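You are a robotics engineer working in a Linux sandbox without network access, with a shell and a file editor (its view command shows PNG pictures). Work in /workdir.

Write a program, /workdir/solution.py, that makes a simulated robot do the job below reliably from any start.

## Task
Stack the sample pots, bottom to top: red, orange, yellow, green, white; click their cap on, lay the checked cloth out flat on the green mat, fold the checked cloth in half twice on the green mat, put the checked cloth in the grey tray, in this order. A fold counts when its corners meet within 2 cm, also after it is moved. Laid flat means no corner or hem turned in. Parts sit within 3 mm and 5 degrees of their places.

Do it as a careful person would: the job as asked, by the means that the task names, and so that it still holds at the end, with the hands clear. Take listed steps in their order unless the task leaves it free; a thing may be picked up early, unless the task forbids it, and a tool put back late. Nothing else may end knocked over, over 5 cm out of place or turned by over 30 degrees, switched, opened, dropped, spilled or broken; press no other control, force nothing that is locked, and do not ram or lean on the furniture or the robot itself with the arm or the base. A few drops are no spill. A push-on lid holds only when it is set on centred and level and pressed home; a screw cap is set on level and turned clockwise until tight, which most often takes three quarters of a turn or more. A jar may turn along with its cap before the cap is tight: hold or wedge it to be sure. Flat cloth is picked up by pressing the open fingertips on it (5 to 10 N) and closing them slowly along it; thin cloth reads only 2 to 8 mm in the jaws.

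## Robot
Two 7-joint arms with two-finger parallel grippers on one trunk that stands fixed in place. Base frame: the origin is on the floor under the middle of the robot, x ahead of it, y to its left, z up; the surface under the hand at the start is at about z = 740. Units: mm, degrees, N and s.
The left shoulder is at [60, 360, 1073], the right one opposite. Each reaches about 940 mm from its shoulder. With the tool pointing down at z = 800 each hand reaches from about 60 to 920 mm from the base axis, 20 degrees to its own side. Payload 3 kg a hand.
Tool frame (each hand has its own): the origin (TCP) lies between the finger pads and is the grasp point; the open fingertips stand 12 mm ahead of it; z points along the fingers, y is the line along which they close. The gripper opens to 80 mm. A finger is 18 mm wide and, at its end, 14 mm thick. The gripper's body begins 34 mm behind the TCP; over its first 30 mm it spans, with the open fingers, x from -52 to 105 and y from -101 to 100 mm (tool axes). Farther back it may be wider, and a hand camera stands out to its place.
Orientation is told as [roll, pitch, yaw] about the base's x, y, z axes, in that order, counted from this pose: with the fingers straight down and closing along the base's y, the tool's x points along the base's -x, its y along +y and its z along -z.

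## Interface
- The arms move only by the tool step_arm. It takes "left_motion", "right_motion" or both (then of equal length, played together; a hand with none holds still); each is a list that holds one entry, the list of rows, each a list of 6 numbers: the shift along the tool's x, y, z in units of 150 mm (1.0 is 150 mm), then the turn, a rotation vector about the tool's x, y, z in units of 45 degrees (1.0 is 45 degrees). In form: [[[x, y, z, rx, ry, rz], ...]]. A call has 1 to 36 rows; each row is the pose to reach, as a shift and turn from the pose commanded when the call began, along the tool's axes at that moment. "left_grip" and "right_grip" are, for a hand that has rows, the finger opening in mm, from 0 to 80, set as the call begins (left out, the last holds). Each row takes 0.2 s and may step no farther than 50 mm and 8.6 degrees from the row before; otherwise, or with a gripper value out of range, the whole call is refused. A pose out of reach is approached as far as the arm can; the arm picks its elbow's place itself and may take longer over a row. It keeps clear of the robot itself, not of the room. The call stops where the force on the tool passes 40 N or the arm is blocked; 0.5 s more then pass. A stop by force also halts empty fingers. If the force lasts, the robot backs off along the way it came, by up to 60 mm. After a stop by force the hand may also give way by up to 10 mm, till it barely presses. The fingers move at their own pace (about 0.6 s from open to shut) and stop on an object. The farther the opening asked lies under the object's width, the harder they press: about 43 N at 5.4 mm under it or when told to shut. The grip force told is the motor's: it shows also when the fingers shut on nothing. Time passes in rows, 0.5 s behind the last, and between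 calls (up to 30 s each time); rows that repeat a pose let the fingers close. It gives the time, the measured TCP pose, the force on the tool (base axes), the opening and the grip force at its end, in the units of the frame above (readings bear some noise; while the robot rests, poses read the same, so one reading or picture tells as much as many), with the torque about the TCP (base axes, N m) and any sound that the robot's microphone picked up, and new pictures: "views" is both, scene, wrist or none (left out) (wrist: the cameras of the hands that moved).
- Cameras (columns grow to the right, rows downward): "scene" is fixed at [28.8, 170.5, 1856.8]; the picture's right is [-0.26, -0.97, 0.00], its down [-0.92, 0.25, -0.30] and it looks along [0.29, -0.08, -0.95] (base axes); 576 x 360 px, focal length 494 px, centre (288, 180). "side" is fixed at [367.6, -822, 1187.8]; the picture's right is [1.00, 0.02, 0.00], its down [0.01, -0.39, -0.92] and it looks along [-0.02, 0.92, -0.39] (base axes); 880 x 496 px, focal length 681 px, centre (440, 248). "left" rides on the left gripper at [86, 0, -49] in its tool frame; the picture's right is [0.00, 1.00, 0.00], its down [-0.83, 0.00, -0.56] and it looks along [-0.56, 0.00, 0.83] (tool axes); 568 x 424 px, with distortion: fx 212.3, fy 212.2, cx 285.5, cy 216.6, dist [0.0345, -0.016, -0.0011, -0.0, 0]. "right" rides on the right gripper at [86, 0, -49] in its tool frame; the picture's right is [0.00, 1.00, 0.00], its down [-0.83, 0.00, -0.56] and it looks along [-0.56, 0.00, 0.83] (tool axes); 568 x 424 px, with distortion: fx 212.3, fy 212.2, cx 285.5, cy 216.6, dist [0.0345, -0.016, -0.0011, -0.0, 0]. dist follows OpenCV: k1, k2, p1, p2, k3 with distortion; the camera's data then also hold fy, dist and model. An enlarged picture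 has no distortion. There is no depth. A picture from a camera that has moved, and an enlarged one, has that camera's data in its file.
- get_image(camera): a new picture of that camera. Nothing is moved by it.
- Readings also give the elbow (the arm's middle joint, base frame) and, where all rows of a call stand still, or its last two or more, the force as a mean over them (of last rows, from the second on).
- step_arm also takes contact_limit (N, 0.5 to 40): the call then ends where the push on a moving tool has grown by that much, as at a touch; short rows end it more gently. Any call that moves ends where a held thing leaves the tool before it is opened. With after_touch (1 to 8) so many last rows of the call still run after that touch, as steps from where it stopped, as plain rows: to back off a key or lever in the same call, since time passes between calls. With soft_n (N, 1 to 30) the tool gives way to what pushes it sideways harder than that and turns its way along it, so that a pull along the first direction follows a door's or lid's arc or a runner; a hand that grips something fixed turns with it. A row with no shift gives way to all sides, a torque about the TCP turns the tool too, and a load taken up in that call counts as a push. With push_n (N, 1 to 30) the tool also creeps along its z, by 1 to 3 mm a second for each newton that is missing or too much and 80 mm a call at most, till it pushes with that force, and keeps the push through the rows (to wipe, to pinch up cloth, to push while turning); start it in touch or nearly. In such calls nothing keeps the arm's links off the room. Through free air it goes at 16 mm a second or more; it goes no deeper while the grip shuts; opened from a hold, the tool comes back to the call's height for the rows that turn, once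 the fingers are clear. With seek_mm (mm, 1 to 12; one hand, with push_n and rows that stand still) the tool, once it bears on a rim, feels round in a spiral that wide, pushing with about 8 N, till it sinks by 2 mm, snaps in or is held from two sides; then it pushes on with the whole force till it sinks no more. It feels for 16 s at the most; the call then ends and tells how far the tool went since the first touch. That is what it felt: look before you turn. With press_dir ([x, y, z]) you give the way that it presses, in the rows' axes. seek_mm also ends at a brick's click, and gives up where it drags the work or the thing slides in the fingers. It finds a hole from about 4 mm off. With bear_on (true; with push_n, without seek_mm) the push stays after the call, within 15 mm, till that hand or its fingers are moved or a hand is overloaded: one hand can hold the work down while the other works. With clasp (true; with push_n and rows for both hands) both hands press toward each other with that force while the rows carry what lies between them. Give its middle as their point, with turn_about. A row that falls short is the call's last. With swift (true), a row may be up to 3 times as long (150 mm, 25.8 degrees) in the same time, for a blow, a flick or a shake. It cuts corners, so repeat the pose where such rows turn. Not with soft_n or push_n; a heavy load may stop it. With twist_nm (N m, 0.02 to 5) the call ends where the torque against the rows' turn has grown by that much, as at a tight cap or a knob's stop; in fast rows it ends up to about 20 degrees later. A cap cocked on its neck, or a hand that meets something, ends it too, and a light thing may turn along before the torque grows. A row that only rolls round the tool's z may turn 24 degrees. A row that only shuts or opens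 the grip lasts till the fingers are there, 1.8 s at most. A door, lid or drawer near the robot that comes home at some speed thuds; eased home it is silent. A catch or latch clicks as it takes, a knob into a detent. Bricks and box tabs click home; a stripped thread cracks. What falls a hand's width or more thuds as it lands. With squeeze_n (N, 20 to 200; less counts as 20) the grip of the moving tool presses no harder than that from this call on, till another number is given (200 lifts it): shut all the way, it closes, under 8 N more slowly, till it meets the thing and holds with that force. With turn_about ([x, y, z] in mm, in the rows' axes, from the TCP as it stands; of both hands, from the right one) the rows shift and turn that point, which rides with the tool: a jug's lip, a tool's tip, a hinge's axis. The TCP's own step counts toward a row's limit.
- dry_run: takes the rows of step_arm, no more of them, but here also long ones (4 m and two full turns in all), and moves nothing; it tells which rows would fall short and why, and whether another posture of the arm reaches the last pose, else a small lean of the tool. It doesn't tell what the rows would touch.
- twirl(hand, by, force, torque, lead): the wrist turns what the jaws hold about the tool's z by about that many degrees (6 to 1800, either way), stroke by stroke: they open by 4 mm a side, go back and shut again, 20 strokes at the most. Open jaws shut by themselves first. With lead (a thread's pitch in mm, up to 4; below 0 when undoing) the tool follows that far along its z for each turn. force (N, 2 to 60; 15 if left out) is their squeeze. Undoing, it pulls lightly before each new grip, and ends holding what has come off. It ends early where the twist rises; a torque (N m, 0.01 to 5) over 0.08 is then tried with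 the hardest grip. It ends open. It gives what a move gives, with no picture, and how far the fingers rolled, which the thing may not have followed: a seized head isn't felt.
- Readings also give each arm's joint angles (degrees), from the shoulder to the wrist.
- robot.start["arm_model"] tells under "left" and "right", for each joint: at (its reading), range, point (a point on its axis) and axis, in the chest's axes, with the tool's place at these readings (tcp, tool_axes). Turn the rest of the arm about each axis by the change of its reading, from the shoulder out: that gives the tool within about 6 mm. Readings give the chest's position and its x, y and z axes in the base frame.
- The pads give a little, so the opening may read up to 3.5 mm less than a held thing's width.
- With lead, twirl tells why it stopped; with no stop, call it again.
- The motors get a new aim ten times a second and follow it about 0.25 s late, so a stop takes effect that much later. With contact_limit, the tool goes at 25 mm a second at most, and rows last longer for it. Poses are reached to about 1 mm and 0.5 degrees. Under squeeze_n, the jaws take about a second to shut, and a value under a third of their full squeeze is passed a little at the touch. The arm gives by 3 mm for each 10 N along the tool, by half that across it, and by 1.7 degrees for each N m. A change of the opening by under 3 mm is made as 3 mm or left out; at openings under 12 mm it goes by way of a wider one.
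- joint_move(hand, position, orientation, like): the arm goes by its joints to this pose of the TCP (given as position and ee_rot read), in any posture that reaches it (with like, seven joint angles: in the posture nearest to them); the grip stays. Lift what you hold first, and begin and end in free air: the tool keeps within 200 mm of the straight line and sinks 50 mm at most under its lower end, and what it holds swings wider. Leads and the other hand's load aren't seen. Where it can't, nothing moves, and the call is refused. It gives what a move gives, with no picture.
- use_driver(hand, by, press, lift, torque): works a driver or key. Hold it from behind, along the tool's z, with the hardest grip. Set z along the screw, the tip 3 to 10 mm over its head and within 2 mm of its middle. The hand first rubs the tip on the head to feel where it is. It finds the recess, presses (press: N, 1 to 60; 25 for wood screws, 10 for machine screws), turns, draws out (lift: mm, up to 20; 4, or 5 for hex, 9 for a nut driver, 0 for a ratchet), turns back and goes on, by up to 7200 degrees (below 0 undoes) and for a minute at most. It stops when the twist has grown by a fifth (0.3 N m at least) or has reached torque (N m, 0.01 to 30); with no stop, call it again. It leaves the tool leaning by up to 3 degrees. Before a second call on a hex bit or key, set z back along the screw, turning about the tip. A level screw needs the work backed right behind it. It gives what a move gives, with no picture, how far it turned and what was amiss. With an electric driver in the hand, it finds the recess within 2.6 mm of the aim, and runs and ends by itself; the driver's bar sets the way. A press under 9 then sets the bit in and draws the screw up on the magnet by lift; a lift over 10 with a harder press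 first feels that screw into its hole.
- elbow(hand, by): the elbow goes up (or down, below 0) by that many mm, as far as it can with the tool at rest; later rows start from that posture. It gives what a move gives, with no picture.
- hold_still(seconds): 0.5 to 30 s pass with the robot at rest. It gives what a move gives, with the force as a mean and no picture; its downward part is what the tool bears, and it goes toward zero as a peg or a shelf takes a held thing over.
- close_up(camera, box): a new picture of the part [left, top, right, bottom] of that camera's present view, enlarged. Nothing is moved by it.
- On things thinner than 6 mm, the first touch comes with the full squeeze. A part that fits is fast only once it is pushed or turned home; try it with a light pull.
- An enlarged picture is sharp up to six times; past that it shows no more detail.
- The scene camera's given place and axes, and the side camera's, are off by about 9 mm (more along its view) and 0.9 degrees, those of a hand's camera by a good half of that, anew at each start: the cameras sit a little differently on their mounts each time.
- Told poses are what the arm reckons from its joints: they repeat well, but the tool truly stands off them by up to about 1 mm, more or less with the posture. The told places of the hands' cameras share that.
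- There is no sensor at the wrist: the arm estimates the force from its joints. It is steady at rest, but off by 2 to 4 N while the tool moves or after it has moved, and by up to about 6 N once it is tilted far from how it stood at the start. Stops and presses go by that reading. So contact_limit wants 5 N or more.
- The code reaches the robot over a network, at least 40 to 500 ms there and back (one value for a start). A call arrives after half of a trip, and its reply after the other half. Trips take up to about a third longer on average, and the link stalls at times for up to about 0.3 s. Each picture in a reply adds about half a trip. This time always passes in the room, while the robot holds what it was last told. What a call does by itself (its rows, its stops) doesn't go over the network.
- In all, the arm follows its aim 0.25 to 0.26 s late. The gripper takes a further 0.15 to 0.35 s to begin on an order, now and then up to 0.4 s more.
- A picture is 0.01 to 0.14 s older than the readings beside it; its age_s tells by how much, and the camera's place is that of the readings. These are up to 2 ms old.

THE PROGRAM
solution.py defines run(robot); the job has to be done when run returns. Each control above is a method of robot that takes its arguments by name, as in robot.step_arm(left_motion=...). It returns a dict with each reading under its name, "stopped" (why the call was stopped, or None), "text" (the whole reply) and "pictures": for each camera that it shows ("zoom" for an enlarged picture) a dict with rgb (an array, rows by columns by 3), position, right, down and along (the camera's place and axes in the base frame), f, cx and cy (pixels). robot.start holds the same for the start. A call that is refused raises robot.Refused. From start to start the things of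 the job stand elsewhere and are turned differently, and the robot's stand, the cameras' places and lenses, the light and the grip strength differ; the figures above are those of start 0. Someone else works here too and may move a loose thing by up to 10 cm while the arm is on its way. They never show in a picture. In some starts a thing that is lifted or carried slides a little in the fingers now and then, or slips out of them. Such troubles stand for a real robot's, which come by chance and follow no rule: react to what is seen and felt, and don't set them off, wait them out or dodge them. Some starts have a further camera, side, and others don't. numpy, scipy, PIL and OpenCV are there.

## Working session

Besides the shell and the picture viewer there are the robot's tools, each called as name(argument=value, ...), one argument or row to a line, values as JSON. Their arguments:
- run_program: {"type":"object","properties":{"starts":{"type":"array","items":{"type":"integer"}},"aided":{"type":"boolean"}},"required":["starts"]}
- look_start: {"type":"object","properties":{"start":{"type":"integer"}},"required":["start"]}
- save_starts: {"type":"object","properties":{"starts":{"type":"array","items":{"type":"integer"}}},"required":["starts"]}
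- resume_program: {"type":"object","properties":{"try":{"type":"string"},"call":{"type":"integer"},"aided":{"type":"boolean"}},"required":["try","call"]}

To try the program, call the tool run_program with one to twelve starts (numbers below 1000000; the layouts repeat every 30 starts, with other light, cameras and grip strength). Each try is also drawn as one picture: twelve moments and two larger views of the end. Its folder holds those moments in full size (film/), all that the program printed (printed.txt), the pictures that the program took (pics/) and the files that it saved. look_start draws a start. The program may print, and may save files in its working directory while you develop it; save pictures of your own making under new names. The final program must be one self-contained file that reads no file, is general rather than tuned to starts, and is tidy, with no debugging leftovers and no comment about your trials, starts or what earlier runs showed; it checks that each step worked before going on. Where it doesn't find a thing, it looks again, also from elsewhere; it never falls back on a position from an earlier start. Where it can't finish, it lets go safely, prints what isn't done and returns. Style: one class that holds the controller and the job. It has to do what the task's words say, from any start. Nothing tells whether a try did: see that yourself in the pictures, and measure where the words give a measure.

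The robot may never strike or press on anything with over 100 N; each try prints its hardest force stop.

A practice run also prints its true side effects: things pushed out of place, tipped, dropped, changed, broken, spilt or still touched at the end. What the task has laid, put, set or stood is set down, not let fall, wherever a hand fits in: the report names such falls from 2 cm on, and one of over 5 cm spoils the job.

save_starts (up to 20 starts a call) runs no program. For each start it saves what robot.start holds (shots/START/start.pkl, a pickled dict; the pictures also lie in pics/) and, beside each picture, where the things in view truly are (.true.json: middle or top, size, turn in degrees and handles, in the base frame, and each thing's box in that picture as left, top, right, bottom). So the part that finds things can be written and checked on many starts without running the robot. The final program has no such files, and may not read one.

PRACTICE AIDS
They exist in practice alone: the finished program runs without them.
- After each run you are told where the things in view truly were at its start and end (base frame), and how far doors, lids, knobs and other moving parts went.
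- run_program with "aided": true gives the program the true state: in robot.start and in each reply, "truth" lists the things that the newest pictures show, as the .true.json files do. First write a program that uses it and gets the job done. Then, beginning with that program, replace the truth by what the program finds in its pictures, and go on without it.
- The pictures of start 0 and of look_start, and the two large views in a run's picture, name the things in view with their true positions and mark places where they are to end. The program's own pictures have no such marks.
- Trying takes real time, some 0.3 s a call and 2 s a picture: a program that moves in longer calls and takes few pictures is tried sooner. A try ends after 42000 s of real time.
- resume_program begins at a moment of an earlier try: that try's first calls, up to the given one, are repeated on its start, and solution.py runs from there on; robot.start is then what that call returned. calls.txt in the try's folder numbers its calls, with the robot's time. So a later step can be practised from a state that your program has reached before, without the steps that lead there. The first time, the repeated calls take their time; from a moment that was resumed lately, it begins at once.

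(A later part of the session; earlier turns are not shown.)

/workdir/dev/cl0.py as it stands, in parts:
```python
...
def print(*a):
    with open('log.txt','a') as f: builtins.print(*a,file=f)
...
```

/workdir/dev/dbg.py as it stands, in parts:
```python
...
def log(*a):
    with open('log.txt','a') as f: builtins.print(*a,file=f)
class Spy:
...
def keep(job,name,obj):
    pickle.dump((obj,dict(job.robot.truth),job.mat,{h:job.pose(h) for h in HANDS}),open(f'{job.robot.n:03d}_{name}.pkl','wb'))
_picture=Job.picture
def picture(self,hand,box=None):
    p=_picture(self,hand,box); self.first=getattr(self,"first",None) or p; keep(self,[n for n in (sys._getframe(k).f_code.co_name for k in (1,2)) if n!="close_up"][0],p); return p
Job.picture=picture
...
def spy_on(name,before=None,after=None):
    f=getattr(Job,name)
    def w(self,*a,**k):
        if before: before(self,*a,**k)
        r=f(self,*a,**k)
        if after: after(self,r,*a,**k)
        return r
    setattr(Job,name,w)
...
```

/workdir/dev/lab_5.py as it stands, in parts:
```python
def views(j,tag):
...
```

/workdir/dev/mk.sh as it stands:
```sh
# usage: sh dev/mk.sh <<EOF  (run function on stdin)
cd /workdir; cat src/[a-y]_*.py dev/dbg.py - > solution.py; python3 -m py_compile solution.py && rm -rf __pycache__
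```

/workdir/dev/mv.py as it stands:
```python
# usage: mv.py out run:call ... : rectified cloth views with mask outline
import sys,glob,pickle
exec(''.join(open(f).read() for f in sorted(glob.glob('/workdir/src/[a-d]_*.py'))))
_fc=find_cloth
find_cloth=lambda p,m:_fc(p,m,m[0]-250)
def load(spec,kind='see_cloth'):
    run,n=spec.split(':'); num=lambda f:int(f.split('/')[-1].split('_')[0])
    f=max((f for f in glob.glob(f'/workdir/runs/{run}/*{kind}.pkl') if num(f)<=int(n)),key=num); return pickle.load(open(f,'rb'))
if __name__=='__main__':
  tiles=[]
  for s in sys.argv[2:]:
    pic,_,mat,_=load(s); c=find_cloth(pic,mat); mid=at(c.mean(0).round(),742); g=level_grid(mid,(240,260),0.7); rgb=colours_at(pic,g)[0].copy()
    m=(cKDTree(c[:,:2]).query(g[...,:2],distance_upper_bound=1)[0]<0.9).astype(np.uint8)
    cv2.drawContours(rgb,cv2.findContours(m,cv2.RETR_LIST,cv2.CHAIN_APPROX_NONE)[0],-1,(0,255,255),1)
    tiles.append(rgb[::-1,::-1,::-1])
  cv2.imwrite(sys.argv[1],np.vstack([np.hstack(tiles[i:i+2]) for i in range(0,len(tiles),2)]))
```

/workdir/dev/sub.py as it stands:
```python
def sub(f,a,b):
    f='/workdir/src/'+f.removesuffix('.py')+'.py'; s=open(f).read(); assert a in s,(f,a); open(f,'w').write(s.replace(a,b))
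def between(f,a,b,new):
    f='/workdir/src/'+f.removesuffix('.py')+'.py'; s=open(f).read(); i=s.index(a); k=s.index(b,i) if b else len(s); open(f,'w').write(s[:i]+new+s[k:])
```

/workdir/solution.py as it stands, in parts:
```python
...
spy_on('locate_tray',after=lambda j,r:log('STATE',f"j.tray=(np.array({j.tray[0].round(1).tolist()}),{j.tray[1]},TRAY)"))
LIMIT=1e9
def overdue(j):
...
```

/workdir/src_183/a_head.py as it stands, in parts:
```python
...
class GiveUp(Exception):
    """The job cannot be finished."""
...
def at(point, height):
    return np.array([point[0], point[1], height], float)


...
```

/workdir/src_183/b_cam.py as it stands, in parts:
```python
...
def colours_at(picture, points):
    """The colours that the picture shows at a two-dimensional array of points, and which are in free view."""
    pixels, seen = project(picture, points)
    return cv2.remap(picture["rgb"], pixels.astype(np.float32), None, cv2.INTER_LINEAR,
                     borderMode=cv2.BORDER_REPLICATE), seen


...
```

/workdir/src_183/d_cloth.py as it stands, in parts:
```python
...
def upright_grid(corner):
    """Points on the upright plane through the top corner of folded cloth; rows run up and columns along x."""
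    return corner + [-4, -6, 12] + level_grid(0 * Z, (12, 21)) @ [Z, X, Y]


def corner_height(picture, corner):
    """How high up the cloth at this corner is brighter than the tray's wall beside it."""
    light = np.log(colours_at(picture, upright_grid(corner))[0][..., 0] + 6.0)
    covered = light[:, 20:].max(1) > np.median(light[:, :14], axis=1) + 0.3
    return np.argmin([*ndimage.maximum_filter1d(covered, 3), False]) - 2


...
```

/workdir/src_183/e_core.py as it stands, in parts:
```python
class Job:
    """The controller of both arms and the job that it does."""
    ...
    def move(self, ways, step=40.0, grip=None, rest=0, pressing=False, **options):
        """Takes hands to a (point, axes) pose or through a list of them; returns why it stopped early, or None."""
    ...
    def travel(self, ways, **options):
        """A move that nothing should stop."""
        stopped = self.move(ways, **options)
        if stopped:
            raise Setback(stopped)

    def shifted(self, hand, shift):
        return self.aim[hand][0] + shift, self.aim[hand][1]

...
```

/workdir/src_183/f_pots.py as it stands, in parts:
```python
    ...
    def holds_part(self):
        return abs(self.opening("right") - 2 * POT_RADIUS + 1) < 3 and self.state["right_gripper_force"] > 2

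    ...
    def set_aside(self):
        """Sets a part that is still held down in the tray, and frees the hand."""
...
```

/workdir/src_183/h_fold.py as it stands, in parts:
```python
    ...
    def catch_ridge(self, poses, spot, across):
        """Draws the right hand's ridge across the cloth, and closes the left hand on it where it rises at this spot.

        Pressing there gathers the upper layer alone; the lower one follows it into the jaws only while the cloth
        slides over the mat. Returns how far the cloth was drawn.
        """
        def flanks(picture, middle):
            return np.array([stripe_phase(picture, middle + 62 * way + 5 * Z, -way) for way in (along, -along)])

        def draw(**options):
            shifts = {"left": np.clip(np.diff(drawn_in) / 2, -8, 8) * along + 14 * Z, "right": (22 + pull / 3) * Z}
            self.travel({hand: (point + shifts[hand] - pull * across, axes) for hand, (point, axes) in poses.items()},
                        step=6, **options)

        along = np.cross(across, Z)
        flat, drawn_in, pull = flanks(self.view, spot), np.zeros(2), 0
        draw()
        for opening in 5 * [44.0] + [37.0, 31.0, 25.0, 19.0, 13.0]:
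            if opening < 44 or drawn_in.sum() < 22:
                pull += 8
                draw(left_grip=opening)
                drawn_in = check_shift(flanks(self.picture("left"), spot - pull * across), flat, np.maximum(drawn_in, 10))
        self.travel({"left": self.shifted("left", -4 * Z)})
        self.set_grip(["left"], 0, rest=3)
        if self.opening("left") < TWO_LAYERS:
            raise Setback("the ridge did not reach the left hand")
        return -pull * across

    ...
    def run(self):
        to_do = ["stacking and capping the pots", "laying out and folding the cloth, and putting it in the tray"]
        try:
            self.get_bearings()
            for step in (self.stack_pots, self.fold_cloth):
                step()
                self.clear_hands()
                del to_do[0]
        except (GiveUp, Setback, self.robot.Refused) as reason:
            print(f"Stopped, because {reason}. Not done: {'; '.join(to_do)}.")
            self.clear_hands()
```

View /workdir/pics/m.png

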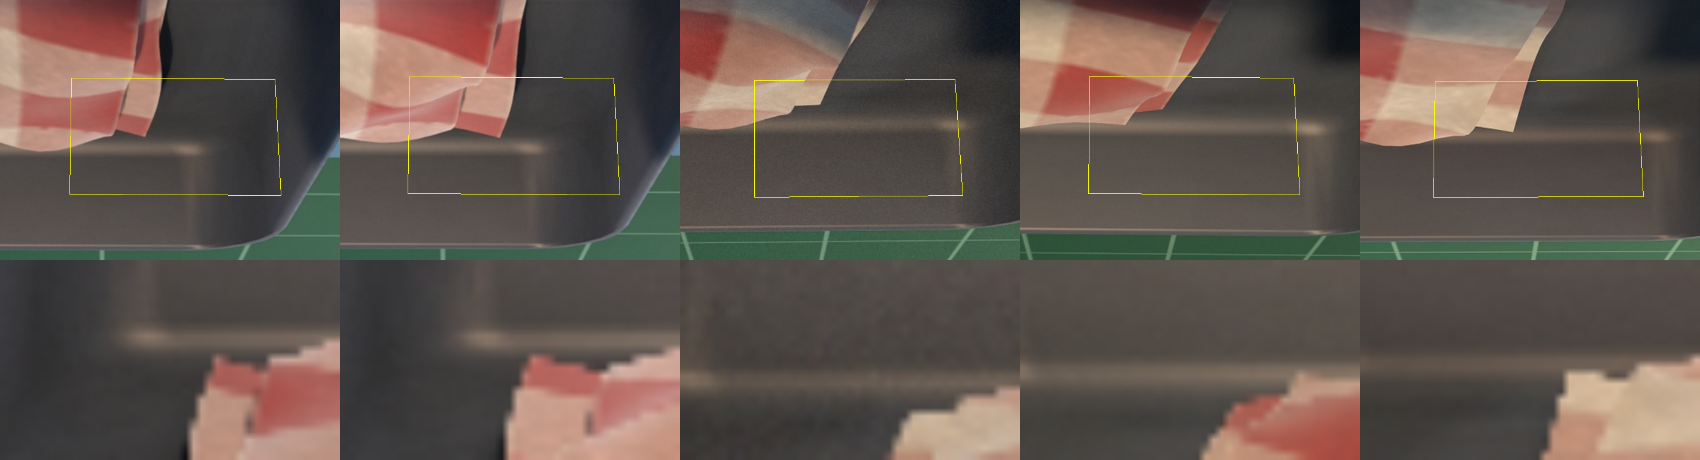

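```bash
cd /workdir; cat > /tmp/v.py <<'E'
import sys,re; sys.path.insert(0,'/workdir/dev')
from mv import *
C=[]
for f in sorted(glob.glob('/workdir/runs/182*/*views.pkl')):
    o=pickle.load(open(f,'rb'))[0]
    if isinstance(o,tuple): C.append((o[1]['low'],o[0]))
for s in (290,291,292,293):
  for l in open(f'/workdir/runs/184_start{s}/log.txt'):
    if 'corner_stands_up' in l:
      n=int(l.split()[0][1:]); p,_,mat,po=pickle.load(open(f'/workdir/runs/184_start{s}/{n+2}_picture.pkl','rb'))
      C.append((p,at(po['right'][0]-[10,-130,0],744)))
R=[]
for p,c in C:
    rgb=colours_at(p,upright_grid(c))[0]; light=np.log(rgb[...,0]+6.); col=[cv2.resize(rgb[::-1,:,::-1],(215,125),interpolation=0)]; o=[]
    for a,b in ((.3,.3),(.3,.42),(.3,.5)):
        cov=light[:,20:]>np.maximum(np.median(light[:,:14],axis=1,keepdims=True)+a,np.median(light[-4:,20:])+b)
        h=np.argmin([*ndimage.maximum_filter1d(cov[:,:18].any(1),3),False])-2; o.append(int(h))
        m=np.zeros(light.shape,np.uint8); m[:,20:]=cov*255; col.append(cv2.resize(np.dstack([m[::-1]]*3),(215,125),interpolation=0))
    print(corner_height(p,c),o,np.round([np.median(light[-4:,20:]),np.median(light[:4,30:])],2)); R.append(np.vstack(col))
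cv2.imwrite('/workdir/pics/m.png',np.hstack(R))
E
python3 /tmp/v.py; awk '/^#690 /,/^#701 /' runs/184_start290/log.txt | grep -v '^#' | cut -c1-150 | head; for s in 290 291 292 293; do grep -E "^cloth 0.2[5-8]" runs/184_start$s/log.txt | head -8; done
```

```text
18 [18, 18, 17] [4.57 5.37]
6 [5, 5, 5] [4.52 5.34]
9 [6, 6, 6] [4.56 5.36]
23 [15, 15, 12] [4.43 5.28]
23 [15, 12, 12] [4.48 5.33]
8 [7, 7, 7] [4.5  5.31]
10 [10, 10, 10] [4.58 5.18]
12 [11, 11, 11] [4.5  5.34]
jaws 5.2 4.6
cloth 0.277 [214 213 194 184] 0.992 [11, 4, 3] 
DO shake_out
cloth 0.196 [234 139 187 178] 0.83 [52, 30, 15] 
DO fling_by_corners
edge left 26.2
DO take_second_corner
cloth 0.24 [217 376 257 146] 0.581 [95, 59, 44] 
cloth 0.46 [379 469 217 268] 0.647 [85, 43, 42] 
cloth 0.384 [172 282 553 263] 0.598 [88, 62, 51] 
cloth 0.261 [713 389 258 234] 0.279 [305, 252, 204] 
cloth 0.277 [214 213 194 184] 0.992 [11, 4, 3] 
cloth 0.27 [213 212 188 182] 0.992 [6, 4, 3] 
cloth 0.27 [212 213 188 182] 0.993 [6, 3, 3] 
cloth 0.271 [213 213 186 182] 0.997 [6, 3, 2] 
cloth 0.268 [210 215 186 182] 0.992 [10, 3, 2] 
cloth 0.268 [210 214 186 182] 0.995 [10, 3, 2] 
cloth 0.269 [209 216 185 181] 0.999 [10, 2, 2] 
cloth 0.278 [421 194 273 306] 0.452 [112, 98, 78] 
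cloth 0.261 [287 195 269 176] 0.705 [53, 43, 42] 
cloth 0.276 [272 581 289 105] 0.475 [108, 58, 46] 
cloth 0.269 [210 212 187 182] 0.995 [8, 4, 3] 
cloth 0.269 [210 212 187 182] 0.994 [8, 4, 2] 
cloth 0.269 [210 213 186 182] 0.998 [9, 3, 2] 
cloth 0.277 [428 311 187 233] 0.517 [121, 102, 84] 
cloth 0.273 [210 216 190 182] 0.992 [10, 3, 3] 
cloth 0.269 [211 212 185 183] 0.998 [7, 3, 3] 
cloth 0.269 [210 213 185 183] 0.999 [7, 3, 3] 
cloth 0.27 [211 213 185 182] 0.999 [8, 3, 3] 
```

View /workdir/pics/m.png

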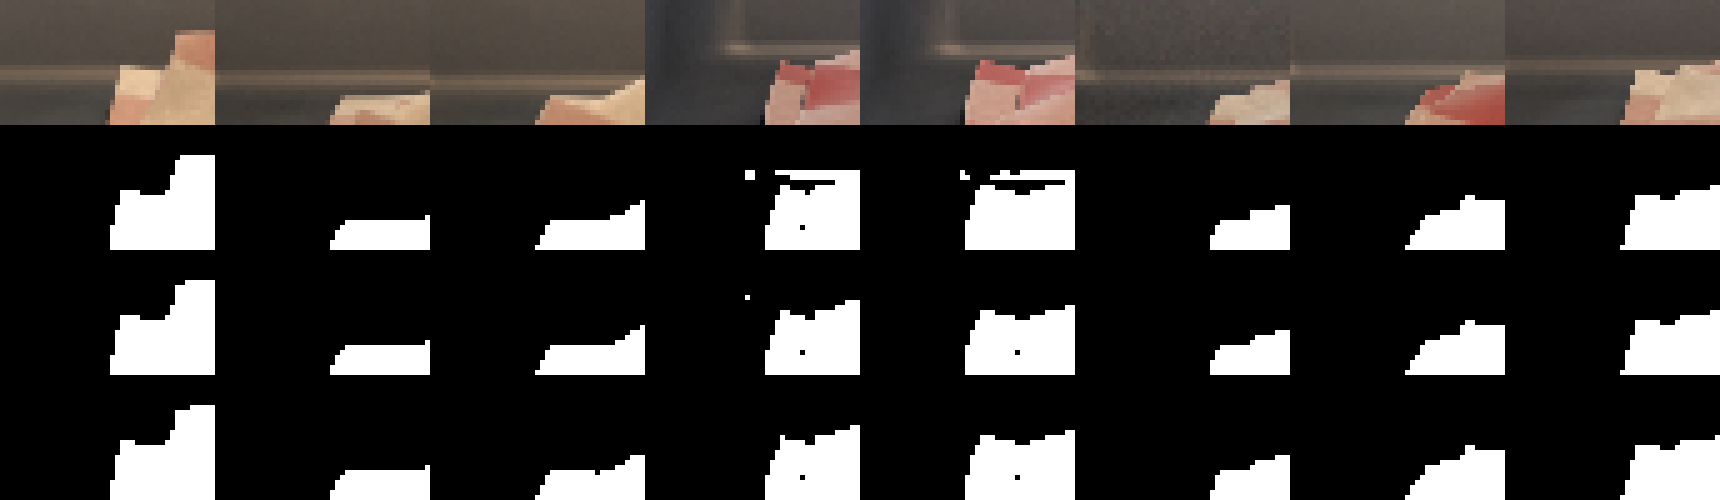

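```bash
cd /workdir; grep -A22 "^#357 \|^#358 " runs/184_start293/log.txt | head -24 | cut -c1-200; grep -c "catch_ridge.*held thing" runs/1[5-8]*/log.txt | grep -v ":0"; python3 dev/ev.py runs/181_start28 runs/181_start29 | sed 's/([0-9]*) //g'; grep -A12 "^#8[3-9] \|^#9[0-9] " runs/184_start290/log.txt | head -28 | cut -c1-170
```

```text
#357 655.5 regrip<take_crease r[523.8 182.7 758.1] [  0.2  -7.  114.6] F-2.1 o3.3 g35 j3=35 
#358 656.7 draw<catch_ridge l[452.6 339.5 767.1] [ -0.1 -12.  -65.2] F-0.4 o30.6 g0 j3=9 r[523.5 182.1 773.4] [  0.2  -7.  114.6] F-3.6 o3.3 g35 j3=36 
#359 658.2 draw<catch_ridge l[456.3 332.2 767.2] [ -0.1 -12.  -65.2] F0.0 o43.6 g0 j3=9 r[527.1 175.5 776.3] [  0.2  -7.  114.6] F-2.0 o3.3 g34 j3=36 
drawn [15.  13.4]
#361 659.5 draw<catch_ridge l[458.5 324.7 767.3] [ -0.1 -11.9 -65.2] F-0.9 o36.6 g0 j3=9 r[530.1 167.6 778.4] [  0.2  -7.  114.6] F-0.9 o3.3 g34 j3=36 
drawn [19.8 17.4]
#363 660.7 draw<catch_ridge l[461.8 317.  767.2] [ -0.1 -11.9 -65.2] F0.6 o30.6 g0 j3=9 r[534.3 160.4 783.6] [ -0.1  -7.2 114.9] F-3.1 o3.3 g35 j3=36 
drawn [23.8 21.1]
#365 662.0 draw<catch_ridge l[464.9 310.  767.3] [ -0.1 -11.9 -65.2] F-0.2 o24.6 g0 j3=9 r[537.4 153.8 785.8] [ -0.1  -7.2 114.9] F-1.6 o3.3 g35 j3=36 
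drawn [27.  24.1]
#367 663.7 draw<catch_ridge l[468.1 302.4 767.5] [ -0.1 -12.  -65.2] F0.9 o19.1 g0 j3=9 r[540.9 145.8 788.5] [ -0.1  -7.2 114.9] F-1.3 o3.3 g35 j3=36 
drawn [37.6 26.9]
#369 665.4 draw<catch_ridge l[468.  293.3 767.4] [ -0.1 -12.  -65.2] F0.7 o14.2 g5 j3=10 r[544.2 138.9 791.4] [ -0.1  -7.2 114.9] F-1.3 o3.3 g35 j3=37 
drawn [50.4 26.9]
#371 666.2 catch_ridge<fold_second l[468.1 293.3 766.3] [ -0.1 -11.9 -65.2] F0.7 o12.2 g0 j3=10 stopped in row 1 (left hand): the held thing left the tool
SETBACK stopped in row 1 (left hand): the held thing left the tool; the commanded pose is now the measured one
#372 667.5 let_go<put_down l[468.1 293.2 766.4] [ -0.1 -12.  -65.2] F0.7 o40.1 g0 j3=10 
#373 668.7 let_go<put_down l[467.9 294.  880.9] [ -0.1 -11.9 -65.1] F-0.1 o40.1 g0 j3=-4 
#374 671.2 put_down<clear_hands l[ 497.   545.9 1049.6] [-0.1  0.   0.2] F-0.3 o40.1 g0 j3=-10 
#375 678.2 put_down<clear_hands r[559.5 180.8 785.8] [ 0.4 -0.3  0.2] F0.9 o3.4 g34 j3=20 
#376 683.9 let_go<put_down l[ 497.4  545.3 1049.8] [0.  0.  0.1] F-0.5 o40.1 g0 j3=-10 r[559.5 180.4 785.6] [ 0.3 -0.3  0.2] F0.3 o40.3 g0 j3=20 
#377 685.1 let_go<put_down l[ 497.6  545.3 1049.7] [0.  0.  0.1] F-0.7 o40.1 g0 j3=-10 r[560.  179.8 880.5] [ 0.3 -0.3  0.2] F-2.3 o40.4 g0 j3=22 
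#378 688.1 clear_hands<fold_cloth r[ 477.1 -186.3 1049.2] [ 0.2 -0.1  0.2] F-2.0 o40.4 g0 j3=20 
#379 689.0 clear_hands<fold_cloth l[ 497.2  545.2 1049.8] [0.  0.  0.1] F-1.1 o40.1 g0 j3=-10 
runs/184_start293/log.txt:1
181_start28 #91take_part:LEFT #91! stopped in row 4 (right hand): the held th #140! the cap part did not sink into its seat |#173 fl cast#193 sp274 fl sp474 fl sp441 fl cast#292 sp372 lay#328 sp370 u u insp#381 u insp#399 u dr FOLD1#425 shake_out#460 fl cast#504 sp327 fl sp471 fl sp425 fl cast#604 sp481 fl swap#648 #675gather:F45 sp393 lay#693 sp369 u u s s s s lay#772 sp369 u u insp#825 u #840uncurl:F48 u insp#852 u u s FOLD1#886 sf7 sf7 FOLD2#921 shake_out#966 fl cast#1010 sp340 fl sp432 fl sp353 fl cast#1105 sp482 fl swap#1155 sp359 tips#1183 sp299 u #1223uncurl:F70 u tips#1238 sp361 u u s s s s s s lay#1325 sp369 u u insp#1378 u s s s insp#1414 FOLD1#1423 sf9 sf4 FOLD2#1458 sf12 s sf13 dr sf13 PUT#1518 s sf9 #1552DONE 3444.8
181_start29 #107! the white part is not in the jaws |#165 fl cast#183 sp483 fl sp331 tips#242 sp333 fl cast#289 sp480 fl sp398 lay#341 sp369 u #378uncurl:F55 u s s insp#403 u insp#421 FOLD1#430 sf7 sf6 FOLD2#464 shake_out#509 fl cast#551 sp482 fl sp388 lay#603 sp370 u u s s s s lay#678 sp369 u u s insp#734 FOLD1#743 sf6 sf5 FOLD2#777 shake_out#820 fl cast#877 #896! no second corner came to lie open fl cast#919 sp336 #946carry:LEFT #946! stopped in row 7 (left hand): the held thi fl cast#973 #987! no second corner came to lie open fl cast#1010 sp295 fl sp463 fl sp367 fl cast#1103 sp481 fl sp384 lay#1162 sp369 u u s s s s insp#1233 u lay#1255 sp369 u u s insp#1311 u insp#1329 FOLD1#1338 sf7 sf6 FOLD2#1373 shake_out#1418 fl cast#1460 sp481 fl sp399 fl sp386 lay#1534 sp369 u u s s s s s tips#1613 sp369 u u s s insp#1676 u insp#1694 FOLD1#1703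 sf6 sf4 FOLD2#1737 sf15 shake_out#1780 fl cast#1822 sp479 fl sp373 lay#1893 sp369 u u s s s s s s insp#1972 u u insp#1999 FOLD1#2008 sf4 sf6 FOLD2#2042 sf11 s sf11 dr sf11 PUT#2100 s sf8 #2134DONE 3955.3
#83 154.2 locate_toppled<stand_up_pot r[ 696.  -129.9  999.6] [-0.1 28.2 -0.2] F0.4 o80.0 g0 j3=26 
DO toppled (array([ 641.9, -129.7,  766. ]), 240)
#85 158.5 stand_up_pot<add_part r[ 638.6 -133.9  823.1] [-0.2 30.  59.8] F-2.0 o66.1 g0 j3=26 
#86 162.1 stand_up_pot<add_part r[ 638.7 -134.3  771.9] [-0.2 29.9 59.9] F-2.1 o66.1 g0 j3=24 
#87 164.0 stand_up_pot<add_part r[ 638.8 -134.2  772.1] [-0.2 29.9 59.9] F-2.1 o51.0 g20 j3=24 
#88 165.6 stand_up_pot<add_part r[ 638.7 -134.5  822. ] [-0.1 29.9 59.9] F-3.6 o51.0 g21 j3=27 
#89 166.7 stand_up_pot<add_part r[ 622.2 -147.8  822.2] [-0.2 29.9 59.9] F-2.2 o51.0 g20 j3=27 
#90 168.8 set_in_tray<stand_up_pot r[ 622.9 -147.7  824.6] [  0.2 -25.   59.8] F-1.0 o51.0 g20 j3=41 
#91 174.0 set_in_tray<stand_up_pot r[ 622.7 -147.6  786.4] [  0.2 -24.9  59.8] F0.3 o51.0 g20 j3=35 stopped in row 22 (right hand): 
#92 175.7 release_part<set_in_tray r[ 622.7 -147.6  786.4] [  0.2 -24.9  59.8] F0.2 o65.8 g0 j3=35 
#93 177.1 release_part<set_in_tray r[ 622.5 -147.1  836.6] [  0.2 -24.9  59.9] F-0.5 o65.8 g0 j3=43 
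#94 180.8 survey<locate_parts r[ 532.2 -125.9 1039.6] [-0.1 27.9 -0.1] F-1.4 o80.0 g0 j3=56 
#95 182.7 take_posture<untwist r[ 532.5 -125.4 1039.4] [-0.1 27.9  0. ] F-0.6 o80.0 g0 j3=24 
#97 186.1 survey<locate_parts r[ 710.7 -167.  1039.7] [-0.1 28.  -0.1] F-0.5 o80.0 g0 j3=17 
#99 189.1 sight<add_part r[ 668.2 -181.1  855. ] [ 0.2 -0.3  0.1] F-1.2 o80.0 g0 j3=11 
sight orange [0.  0.3 0. ] 0.8
#101 191.4 take_part<add_part r[ 615.6 -181.1  802.1] [-0.2  0.2  0.1] F-0.6 o63.8 g0 j3=10 
#102 193.5 take_part<add_part r[ 615.2 -181.8  775.7] [-0.2  0.2  0.1] F-0.8 o63.8 g0 j3=9 
#103 195.5 take_part<add_part r[ 615.2 -181.9  775.5] [-0.2  0.2  0.1] F-0.7 o0.0 g16 j3=9 
SETBACK the orange part is not in the jaws
#104 197.5 release_part<set_aside r[ 615.2 -181.9  775.5] [-0.2  0.2  0.1] F-0.7 o66.1 g0 j3=9 
#105 198.8 release_part<set_aside r[ 615.1 -181.6  826. ] [-0.2  0.2  0.1] F-1.9 o66.1 g0 j3=11 
#106 201.4 survey<locate_parts r[ 533.6 -125.7 1040.3] [ 0.1 28.  -0.1] F-0.1 o80.0 g0 j3=17 
#108 204.3 survey<locate_parts r[ 709.3 -164.  1039. ] [ 0.  28.2 -0.1] F-0.2 o80.0 g0 j3=12 right hand out of reach, : row 6 (row 6: the arm is stretched; short by 5.0 m
#110 207.5 sight<add_part r[ 677.9 -270.4  854.6] [  0.1   0.2 -60. ] F-0.8 o80.0 g0 j3=2 
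sight orange [-0.2  0.2  0. ] 1.0
#112 209.8 take_part<add_part r[ 653.4 -227.4  802.1] [  0.    0.1 -60.2] F-0.8 o64.1 g0 j3=2 
```

```bash
cd /workdir; grep -h -B3 "uncurl.*passed its limit" runs/18[14]*/log.txt | cut -c1-100,135-175; grep -h "^#.* uncurl" runs/18[14]*/log.txt | grep -v stopped | awk '{for(i=1;i<=NF;i++) if($i ~ /^F-?[0-9]/) print int(substr($i,2)/2)*2}' | sort -n | uniq -c | tr '\n' ';'; grep -h -o "^#[0-9]* [0-9.]* [a-z_<]*.*limit at [0-9]* N" runs/1[678]*/log.txt | awk '{print $3,$(NF-1)}' | tr '\n' ';'
```

```text
#509 931.6 uncurl<lay_by_hem l[372.9 398.2 770.5] [-0.1 22.3 44.3] F1.1 o32.2 g0 j3=-16 
#510 935.0 uncurl<lay_by_hem l[320.  453.4 758.8] [ 0.  22.3 44.3] F3.3 o32.2 g0 j3=-20 
#511 936.8 uncurl<lay_by_hem l[320.2 453.5 756.2] [ 0.  22.2 44.3] F2.8 o32.2 g0 j3=-19 stopped in r
#512 939.1 uncurl<lay_by_hem l[321.4 451.7 756.5] [ 0.1 22.6 44. ] F4.1 o26.3 g0 j3=-19  stopped in e tool passed its limit at 52 N 
--
#626 1152.4 uncurl<lay_by_hem l[319.  446.2 756.6] [-0.1 23.6 44. ] F3.2 o31.8 g0 j3=-36  stopped in
#627 1153.8 uncurl<lay_by_hem l[320.7 444.5 756.1] [ 0.  23.4 44. ] F6.2 o26.3 g0 j3=-35 
#628 1155.3 uncurl<lay_by_hem l[322.  442.4 756.3] [ 0.1 23.3 44.1] F8.2 o19.6 g0 j3=-35 
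#629 1156.3 uncurl<lay_by_hem l[324.2 440.1 756.4] [ 0.3 23.3 44.2] F5.4 o12.9 g1 j3=-35  stopped inhe tool passed its limit at 52 N 
--
#1348 2455.4 uncurl<lay_by_hem l[312.7 451.5 756.5] [-0.2 24.5 46.5] F2.8 o31.8 g0 j3=-11  stopped i
#1349 2456.9 uncurl<lay_by_hem l[315.4 449.3 756.4] [ 0.2 24.6 46.7] F3.7 o26.3 g0 j3=-11 
#1350 2458.4 uncurl<lay_by_hem l[317.4 447.1 756.4] [ 0.1 25.  46.6] F3.6 o20.4 g0 j3=-11 
#1351 2460.7 uncurl<lay_by_hem l[320.  444.3 756.5] [ 0.1 25.  46.6] F2.8 o13.3 g0 j3=-11  stopped ithe tool passed its limit at 49 N 
--
#2112 3849.7 uncurl<lay_by_hem l[313.8 445.9 756.4] [ 0.  24.8 45. ] F4.7 o25.9 g0 j3=-30 
#2113 3851.1 uncurl<lay_by_hem l[316.5 443.7 756. ] [-0.1 25.2 45. ] F29.9 o20.0 g0 j3=-30 
#2114 3852.5 uncurl<lay_by_hem l[319.2 441.4 756. ] [-0.2 24.9 44.9] F28.5 o12.9 g0 j3=-29 
#2115 3854.9 uncurl<lay_by_hem l[312.3 448.2 757.3] [-0.2 24.9 44.9] F3.0 o32.2 g0 j3=-30  stopped ithe tool passed its limit at 64 N 
--
#447 809.7 uncurl<lay_by_hem l[309.  442.1 756.4] [ 0.1 27.  46. ] F6.2 o25.8 g0 j3=-9 
#448 811.0 uncurl<lay_by_hem l[311.9 440.2 756.7] [ 0.3 27.2 46.1] F1.3 o20.1 g0 j3=-9 
#449 813.1 uncurl<lay_by_hem l[313.6 438.  756.4] [ 0.  27.2 46. ] F6.4 o13.3 g0 j3=-9 
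#450 814.0 uncurl<lay_by_hem l[312.5 440.1 756.4] [ 0.  27.1 45.9] F0.3 o20.1 g0 j3=-9  stopped in r tool passed its limit at 51 N 
--
#934 1748.8 uncurl<flatten_corners l[300.2 446.9 759.5] [-0.1 28.1 47.7] F-1.4 o31.5 g0 j3=-24 
#935 1750.7 uncurl<flatten_corners l[299.9 446.7 756.6] [ 0.  28.  47.7] F1.6 o31.5 g0 j3=-23  stopp
#936 1752.1 uncurl<flatten_corners l[301.8 445.  756.6] [ 0.1 28.  47.8] F3.6 o25.5 g0 j3=-23 
#937 1754.7 uncurl<flatten_corners l[304.  443.5 756.5] [ 0.1 27.8 48. ] F0.9 o19.8 g0 j3=-23  stopp on the tool passed its limit at 55 N 
--
#271 447.1 uncurl<lay_by_hem l[317.6 424.8 756.2] [ 0.1 26.5 45.8] F1.8 o32.3 g0 j3=-5 stopped in ro
#272 448.4 uncurl<lay_by_hem l[318.9 422.4 755.8] [ 0.2 26.5 45.9] F11.6 o25.3 g0 j3=-5 
#273 450.4 uncurl<lay_by_hem l[321.7 420.4 756.5] [ 0.2 26.4 45.9] F1.1 o19.3 g0 j3=-4 
#274 451.0 uncurl<lay_by_hem l[321.6 420.3 756. ] [ 0.2 26.4 45.9] F3.6 o12.3 g0 j3=-4  stopped in r tool passed its limit at 52 N 
--
#920 1635.7 uncurl<lay_by_hem l[312.8 442.6 756.3] [ 0.  26.  45.9] F1.2 o25.7 g0 j3=-24 
#921 1637.0 uncurl<lay_by_hem l[314.4 440.4 756. ] [ 0.1 25.9 45.9] F1.9 o19.8 g0 j3=-24 
#922 1639.0 uncurl<lay_by_hem l[316.7 438.8 756.3] [ 0.1 25.8 45.9] F0.1 o11.8 g0 j3=-23 
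#923 1639.6 uncurl<lay_by_hem l[317.1 439.  756. ] [ 0.2 25.9 45.9] F2.8 o11.9 g0 j3=-23  stopped inhe tool passed its limit at 60 N 
--
#1266 2271.6 uncurl<lay_by_hem l[310.4 445.5 758.7] [-0.1 26.1 45.7] F-0.6 o32.4 g0 j3=-17 
#1267 2273.5 uncurl<lay_by_hem l[310.8 445.2 756.1] [-0.1 26.1 45.7] F0.7 o32.4 g0 j3=-17  stopped i
#1268 2275.5 uncurl<lay_by_hem l[313.2 444.3 756.1] [ 0.1 25.5 45.8] F2.3 o25.4 g0 j3=-16 
#1269 2276.2 uncurl<lay_by_hem l[313.6 444.4 756.2] [ 0.  25.5 45.8] F0.1 o19.4 g0 j3=-16  stopped ithe tool passed its limit at 47 N 
--
#1355 2429.7 uncurl<lay_by_hem l[304.8 448.5 756.2] [-0.1 26.9 46.1] F1.0 o31.9 g0 j3=-34  stopped i
#1356 2431.0 uncurl<lay_by_hem l[307.9 447.7 755.8] [ 0.  26.8 46.2] F8.2 o26.0 g0 j3=-34 
#1357 2432.2 uncurl<lay_by_hem l[310.  446.  756.2] [ 0.2 26.8 46.3] F1.5 o20.2 g1 j3=-33 
#1358 2434.5 uncurl<lay_by_hem l[312.6 443.4 756.9] [ 0.3 26.6 46.4] F0.7 o12.2 g0 j3=-33  stopped ithe tool passed its limit at 60 N 
--
#1701 3061.0 uncurl<lay_by_hem l[306.1 450.2 756. ] [ 0.  26.8 46.4] F3.3 o25.9 g0 j3=-12 
#1702 3062.4 uncurl<lay_by_hem l[308.6 447.9 756.1] [ 0.1 26.8 46.4] F2.0 o20.0 g0 j3=-11 
#1703 3064.4 uncurl<lay_by_hem l[310.6 446.  756.4] [ 0.1 26.8 46.4] F0.2 o12.0 g0 j3=-11 
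#1704 3065.2 uncurl<lay_by_hem l[309.9 446.6 756.7] [ 0.  26.5 46.5] F1.6 o32.0 g0 j3=-11  stopped ithe tool passed its limit at 51 N 
--
#1874 3380.8 uncurl<lay_by_hem l[311.6 448.9 755.8] [ 0.1 25.1 45.3] F0.3 o31.9 g0 j3=-22  stopped i
#1875 3382.1 uncurl<lay_by_hem l[313.7 447.2 756. ] [ 0.2 25.1 45.3] F1.9 o26.0 g0 j3=-22 
#1876 3384.1 uncurl<lay_by_hem l[315.1 445.3 756.4] [ 0.2 25.  45.3] F-0.1 o19.0 g0 j3=-22 
#1877 3384.7 uncurl<lay_by_hem l[315.3 445.4 756.1] [ 0.3 25.  45.3] F2.0 o12.5 g0 j3=-22  stopped ithe tool passed its limit at 46 N 
--
#1959 3542.2 uncurl<lay_by_hem l[310.4 448.2 760.2] [ 0. 26. 49.] F-0.7 o32.4 g0 j3=-42 
#1960 3544.3 uncurl<lay_by_hem l[310.3 448.1 756.3] [ 0.1 25.9 49. ] F1.1 o32.4 g0 j3=-41  stopped i
#1961 3545.6 uncurl<lay_by_hem l[312.5 446.4 756. ] [ 0.2 25.9 49.1] F14.4 o24.5 g0 j3=-41 
#1962 3546.6 uncurl<lay_by_hem l[315.3 445.2 756. ] [ 0.2 26.4 49.1] F4.5 o19.5 g0 j3=-41  stopped ithe tool passed its limit at 49 N 
--
#2122 3841.2 uncurl<lay_by_hem l[314.  446.7 755.7] [ 0.  25.4 46.6] F13.1 o24.6 g0 j3=-7 
#2123 3842.6 uncurl<lay_by_hem l[316.  444.8 755.8] [ 0.1 25.4 46.6] F7.9 o19.5 g0 j3=-7 
#2124 3844.7 uncurl<lay_by_hem l[318.9 442.8 756.4] [ 0.2 25.4 46.7] F0.0 o11.5 g0 j3=-7 
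#2125 3845.4 uncurl<lay_by_hem l[318.8 442.6 756.5] [ 0.1 25.1 46.7] F0.2 o31.6 g0 j3=-7  stopped inhe tool passed its limit at 50 N 
--
#2216 4013.2 uncurl<lay_by_hem l[307.8 447.9 756.1] [ 0.  26.6 46.1] F0.3 o26.0 g0 j3=-20 
#2217 4014.4 uncurl<lay_by_hem l[310.2 445.5 755.7] [ 0.  26.5 46.1] F5.5 o19.0 g0 j3=-20 
#2218 4016.5 uncurl<lay_by_hem l[312.5 443.6 756.5] [ 0.1 26.9 46.1] F0.3 o13.0 g0 j3=-20 
#2219 4017.0 uncurl<lay_by_hem l[313.1 443.8 757.1] [ 0.  26.9 46.1] F-0.5 o13.0 g0 j3=-20  stopped  the tool passed its limit at 57 N 
--
#837 1866.5 uncurl<flatten_corners l[304.2 448.4 756.6] [ 0.1 27.5 46.3] F0.3 o32.0 g0 j3=-35  stopp
#838 1868.2 uncurl<flatten_corners l[305.4 446.6 756.8] [ 0.  27.6 46.2] F1.8 o26.9 g0 j3=-35 
#839 1869.9 uncurl<flatten_corners l[307.6 444.1 756.8] [-0.2 27.5 46.1] F0.7 o20.2 g0 j3=-35 
#840 1871.8 uncurl<flatten_corners l[310.5 441.3 756.4] [ 0.  27.4 46.2] F3.8 o13.3 g0 j3=-34  stopp on the tool passed its limit at 48 N 
--
#1220 2716.9 uncurl<lay_by_hem l[326.4 431.2 760.3] [ 0.2 23.3 48.2] F-0.1 o32.0 g0 j3=-6 
#1221 2719.4 uncurl<lay_by_hem l[326.7 430.5 756.2] [ 0.2 23.3 48.2] F2.2 o32.0 g0 j3=-6  stopped in
#1222 2721.1 uncurl<lay_by_hem l[326.8 429.7 756.3] [ 0.  23.9 48.1] F2.5 o27.0 g0 j3=-6 
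#1223 2724.5 uncurl<lay_by_hem l[329.  428.6 756.8] [ 0.1 23.7 48.1] F0.2 o19.0 g0 j3=-5  stopped inhe tool passed its limit at 70 N 
--
#375 666.5 uncurl<lay_by_hem l[300.2 426.3 756.7] [ 0.  27.8 48. ] F2.4 o31.9 g0 j3=-6 stopped in ro
#376 667.9 uncurl<lay_by_hem l[302.7 424.  756.6] [ 0.  28.3 48. ] F2.3 o26.0 g0 j3=-6 
#377 670.0 uncurl<lay_by_hem l[305.5 422.4 757. ] [-0.1 28.3 48. ] F1.8 o19.0 g0 j3=-6 
#378 670.9 uncurl<lay_by_hem l[305.9 422.7 756.9] [ 0.  28.1 48. ] F1.8 o12.2 g0 j3=-6  stopped in r tool passed its limit at 55 N 
--
#1357 2682.3 uncurl<lay_by_hem l[413.2 392.1 769.7] [ 0.1 14.  48.7] F-1.3 o31.6 g0 j3=-36 
#1358 2685.9 uncurl<lay_by_hem l[356.  442.7 757.7] [ 0.2 14.  48.6] F-1.8 o31.6 g0 j3=-36 
#1359 2688.2 uncurl<lay_by_hem l[356.3 443.1 755.8] [ 0.2 14.  48.7] F-0.5 o31.6 g0 j3=-36  stopped 
#1360 2690.8 uncurl<lay_by_hem l[357.7 441.8 756.5] [ 0.  13.6 48.2] F-0.2 o25.5 g0 j3=-36  stopped  the tool passed its limit at 60 N 
--
#1467 2898.1 uncurl<flatten_corners l[351.4 427.6 755.6] [ 0.  16.7 48. ] F-1.3 o31.9 g0 j3=-5  stop
#1468 2899.7 uncurl<flatten_corners l[353.4 425.9 755.8] [ 0.  16.6 48. ] F-0.1 o25.2 g0 j3=-4 
#1469 2901.1 uncurl<flatten_corners l[355.7 424.1 755.3] [ 0.1 17.  48.1] F13.7 o19.1 g0 j3=-4 
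#1470 2903.6 uncurl<flatten_corners l[358.6 421.4 755.9] [ 0.  16.6 48.1] F-1.4 o12.8 g0 j3=-4  stope on the tool passed its limit at 56 N 
      2 -4;     42 -2;    547 0;    292 2;    177 4;     78 6;     25 8;     23 10;     13 12;      7 14;      5 16;      3 18;      2 22;      2 28;uncurl<lay_by_hem 46;uncurl<lay_by_hem 51;uncurl<flatten_corners 56;uncurl<flatten_corners 50;uncurl<lay_by_hem 51;uncurl<lay_by_hem 42;uncurl<lay_by_hem 52;uncurl<lay_by_hem 47;uncurl<lay_by_hem 41;uncurl<lay_by_hem 57;uncurl<lay_by_hem 49;uncurl<lay_by_hem 63;uncurl<lay_by_hem 48;uncurl<flatten_corners 56;uncurl<flatten_corners 83;uncurl<flatten_corners 50;uncurl<lay_by_hem 55;uncurl<lay_by_hem 58;pinch<change_corners 49;uncurl<lay_by_hem 50;uncurl<lay_by_hem 57;uncurl<flatten_corners 64;uncurl<flatten_corners 68;uncurl<flatten_corners 59;gather<pinch 59;uncurl<lay_by_hem 51;uncurl<lay_by_hem 54;uncurl<lay_by_hem 47;uncurl<flatten_corners 54;uncurl<lay_by_hem 60;uncurl<lay_by_hem 56;uncurl<lay_by_hem 57;uncurl<lay_by_hem 60;uncurl<lay_by_hem 68;uncurl<lay_by_hem 76;uncurl<flatten_corners 48;uncurl<lay_by_hem 67;pinch<pinch_corner 63;uncurl<lay_by_hem 47;unc<run 40;unc<run 40;unc<run 51;unc<run 40;unc<run 42;unc<run 40;unc<run 40;unc<run 40;unc<run 40;unc<run 40;unc<run 40;unc<run 40;unc<run 87;unc<run 40;unc<run 40;unc<run 72;unc<run 40;unc<run 40;unc<run 40;unc<run 40;unc<run 40;unc<run 57;unc<run 51;unc<run 46;unc<run 50;unc<run 55;unc<run 53;unc<run 53;unc<run 48;unc<run 47;unc<run 52;unc<run 63;unc<run 50;unc<run 50;unc<run 60;unc<run 56;unc<run 54;unc<run 58;unc<run 54;uncurl<lay_by_hem 52;uncurl<lay_by_hem 52;uncurl<lay_by_hem 49;uncurl<lay_by_hem 64;take_part<add_part 40;uncurl<lay_by_hem 51;uncurl<flatten_corners 55;uncurl<lay_by_hem 52;uncurl<lay_by_hem 60;uncurl<lay_by_hem 47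;uncurl<lay_by_hem 60;uncurl<lay_by_hem 51;uncurl<lay_by_hem 46;uncurl<lay_by_hem 49;uncurl<lay_by_hem 50;uncurl<lay_by_hem 57;gather<pinch 45;uncurl<flatten_corners 48;uncurl<lay_by_hem 70;uncurl<lay_by_hem 55;gather<pinch 54;uncurl<lay_by_hem 60;uncurl<flatten_corners 56;
```

```bash
cd /workdir; python3 - <<'E'
exec(open('dev/sub.py').read())
sub('h_fold','self.travel({"left": self.shifted("left", -4 * Z)})','self.move({"left": self.shifted("left", -4 * Z)})')
sub('h_fold','''{'; '.join(to_do)}.")
''','''{'; '.join(to_do)}.")
            if self.holds_part():
                self.set_aside()
''')
sub('d_cloth','''    covered = light[:, 20:40].max(1) > np.maximum(np.median(light[:, :14], axis=1) + 0.3, np.median(light[-4:, 20:]) + 0.5)
''','''    wall = np.maximum(np.median(light[:, :14], axis=1) + 0.3, np.median(light[-4:, 20:]) + 0.5)
    covered = light[:, 20:40].max(1) > wall
''')
s=open('dev/dbg.py').read()
s=s.replace('''keep(self,[n for n in (sys._getframe(k).f_code.co_name for k in (1,2)) if n!="close_up"][0],p)''','''n=sys._getframe(1).f_code.co_name; keep(self,sys._getframe(2).f_code.co_name if n=="close_up" else n,p)''')
open('dev/dbg.py','w').write(s)
import glob,re,ast
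src=''.join(open(f).read() for f in sorted(glob.glob('src/*.py')))
t=ast.parse(src)
names=[n.name for n in ast.walk(t) if isinstance(n,(ast.FunctionDef,ast.ClassDef))]+[n.id for n in ast.walk(t) if isinstance(n,ast.Name) and isinstance(n.ctx,ast.Store)]+[a.asname or a.name for n in ast.walk(t) if isinstance(n,(ast.Import,ast.ImportFrom)) for a in n.names]
print('unused',{n for n in names if len(re.findall(r'\b'+n+r'\b',src))<2}, 'longest',max(map(len,src.split('\n'))))
E
python3 /tmp/v.py | cut -c1-3 | tr '\n' ' '; ls runs | grep -E "start3[0-9][0-9]$"; rm -rf src_185; cp -r src src_185
sh dev/mk.sh <<'E'
import os
def too_long(j):
    if os.path.getmtime('log.txt')-os.path.getmtime('t0.txt')>158*60: raise GiveUp('practice time is over')
spy_on('tend_cloth',too_long)
def run(robot):
    open('t0.txt','w').close()
    Job(Spy(robot)).run()
E
python3 dev/mock.py "
j,c=job('181_start24',1075); open('t0.txt','w').close()
try: print(j.tend_cloth())
except Setback as e: print(e)
print(j.corner_stands_up(j.tray[0])); j.fold_second(c); print(sorted(os.listdir('.'))[:4])" | grep -v '^#' | tail -4
```

```text
unused {'__init__'} longest 127
18  5 [ 7 [ 13  12  7 [ 10  11  jaws 4 4
False
False
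['001_see_cloth.pkl', '002_see_cloth.pkl', '004_see_cloth.pkl', '005_see_cloth.pkl']
```

```bash
cd /workdir; sed -i 's/^LIMIT=1e9/LIMIT=4000/' solution.py; grep -n "^LIMIT" solution.py; tail -4 solution.py
```

```text
1618:LIMIT=4000
spy_on('tend_cloth',too_long)
def run(robot):
    open('t0.txt','w').close()
    Job(Spy(robot)).run()
```

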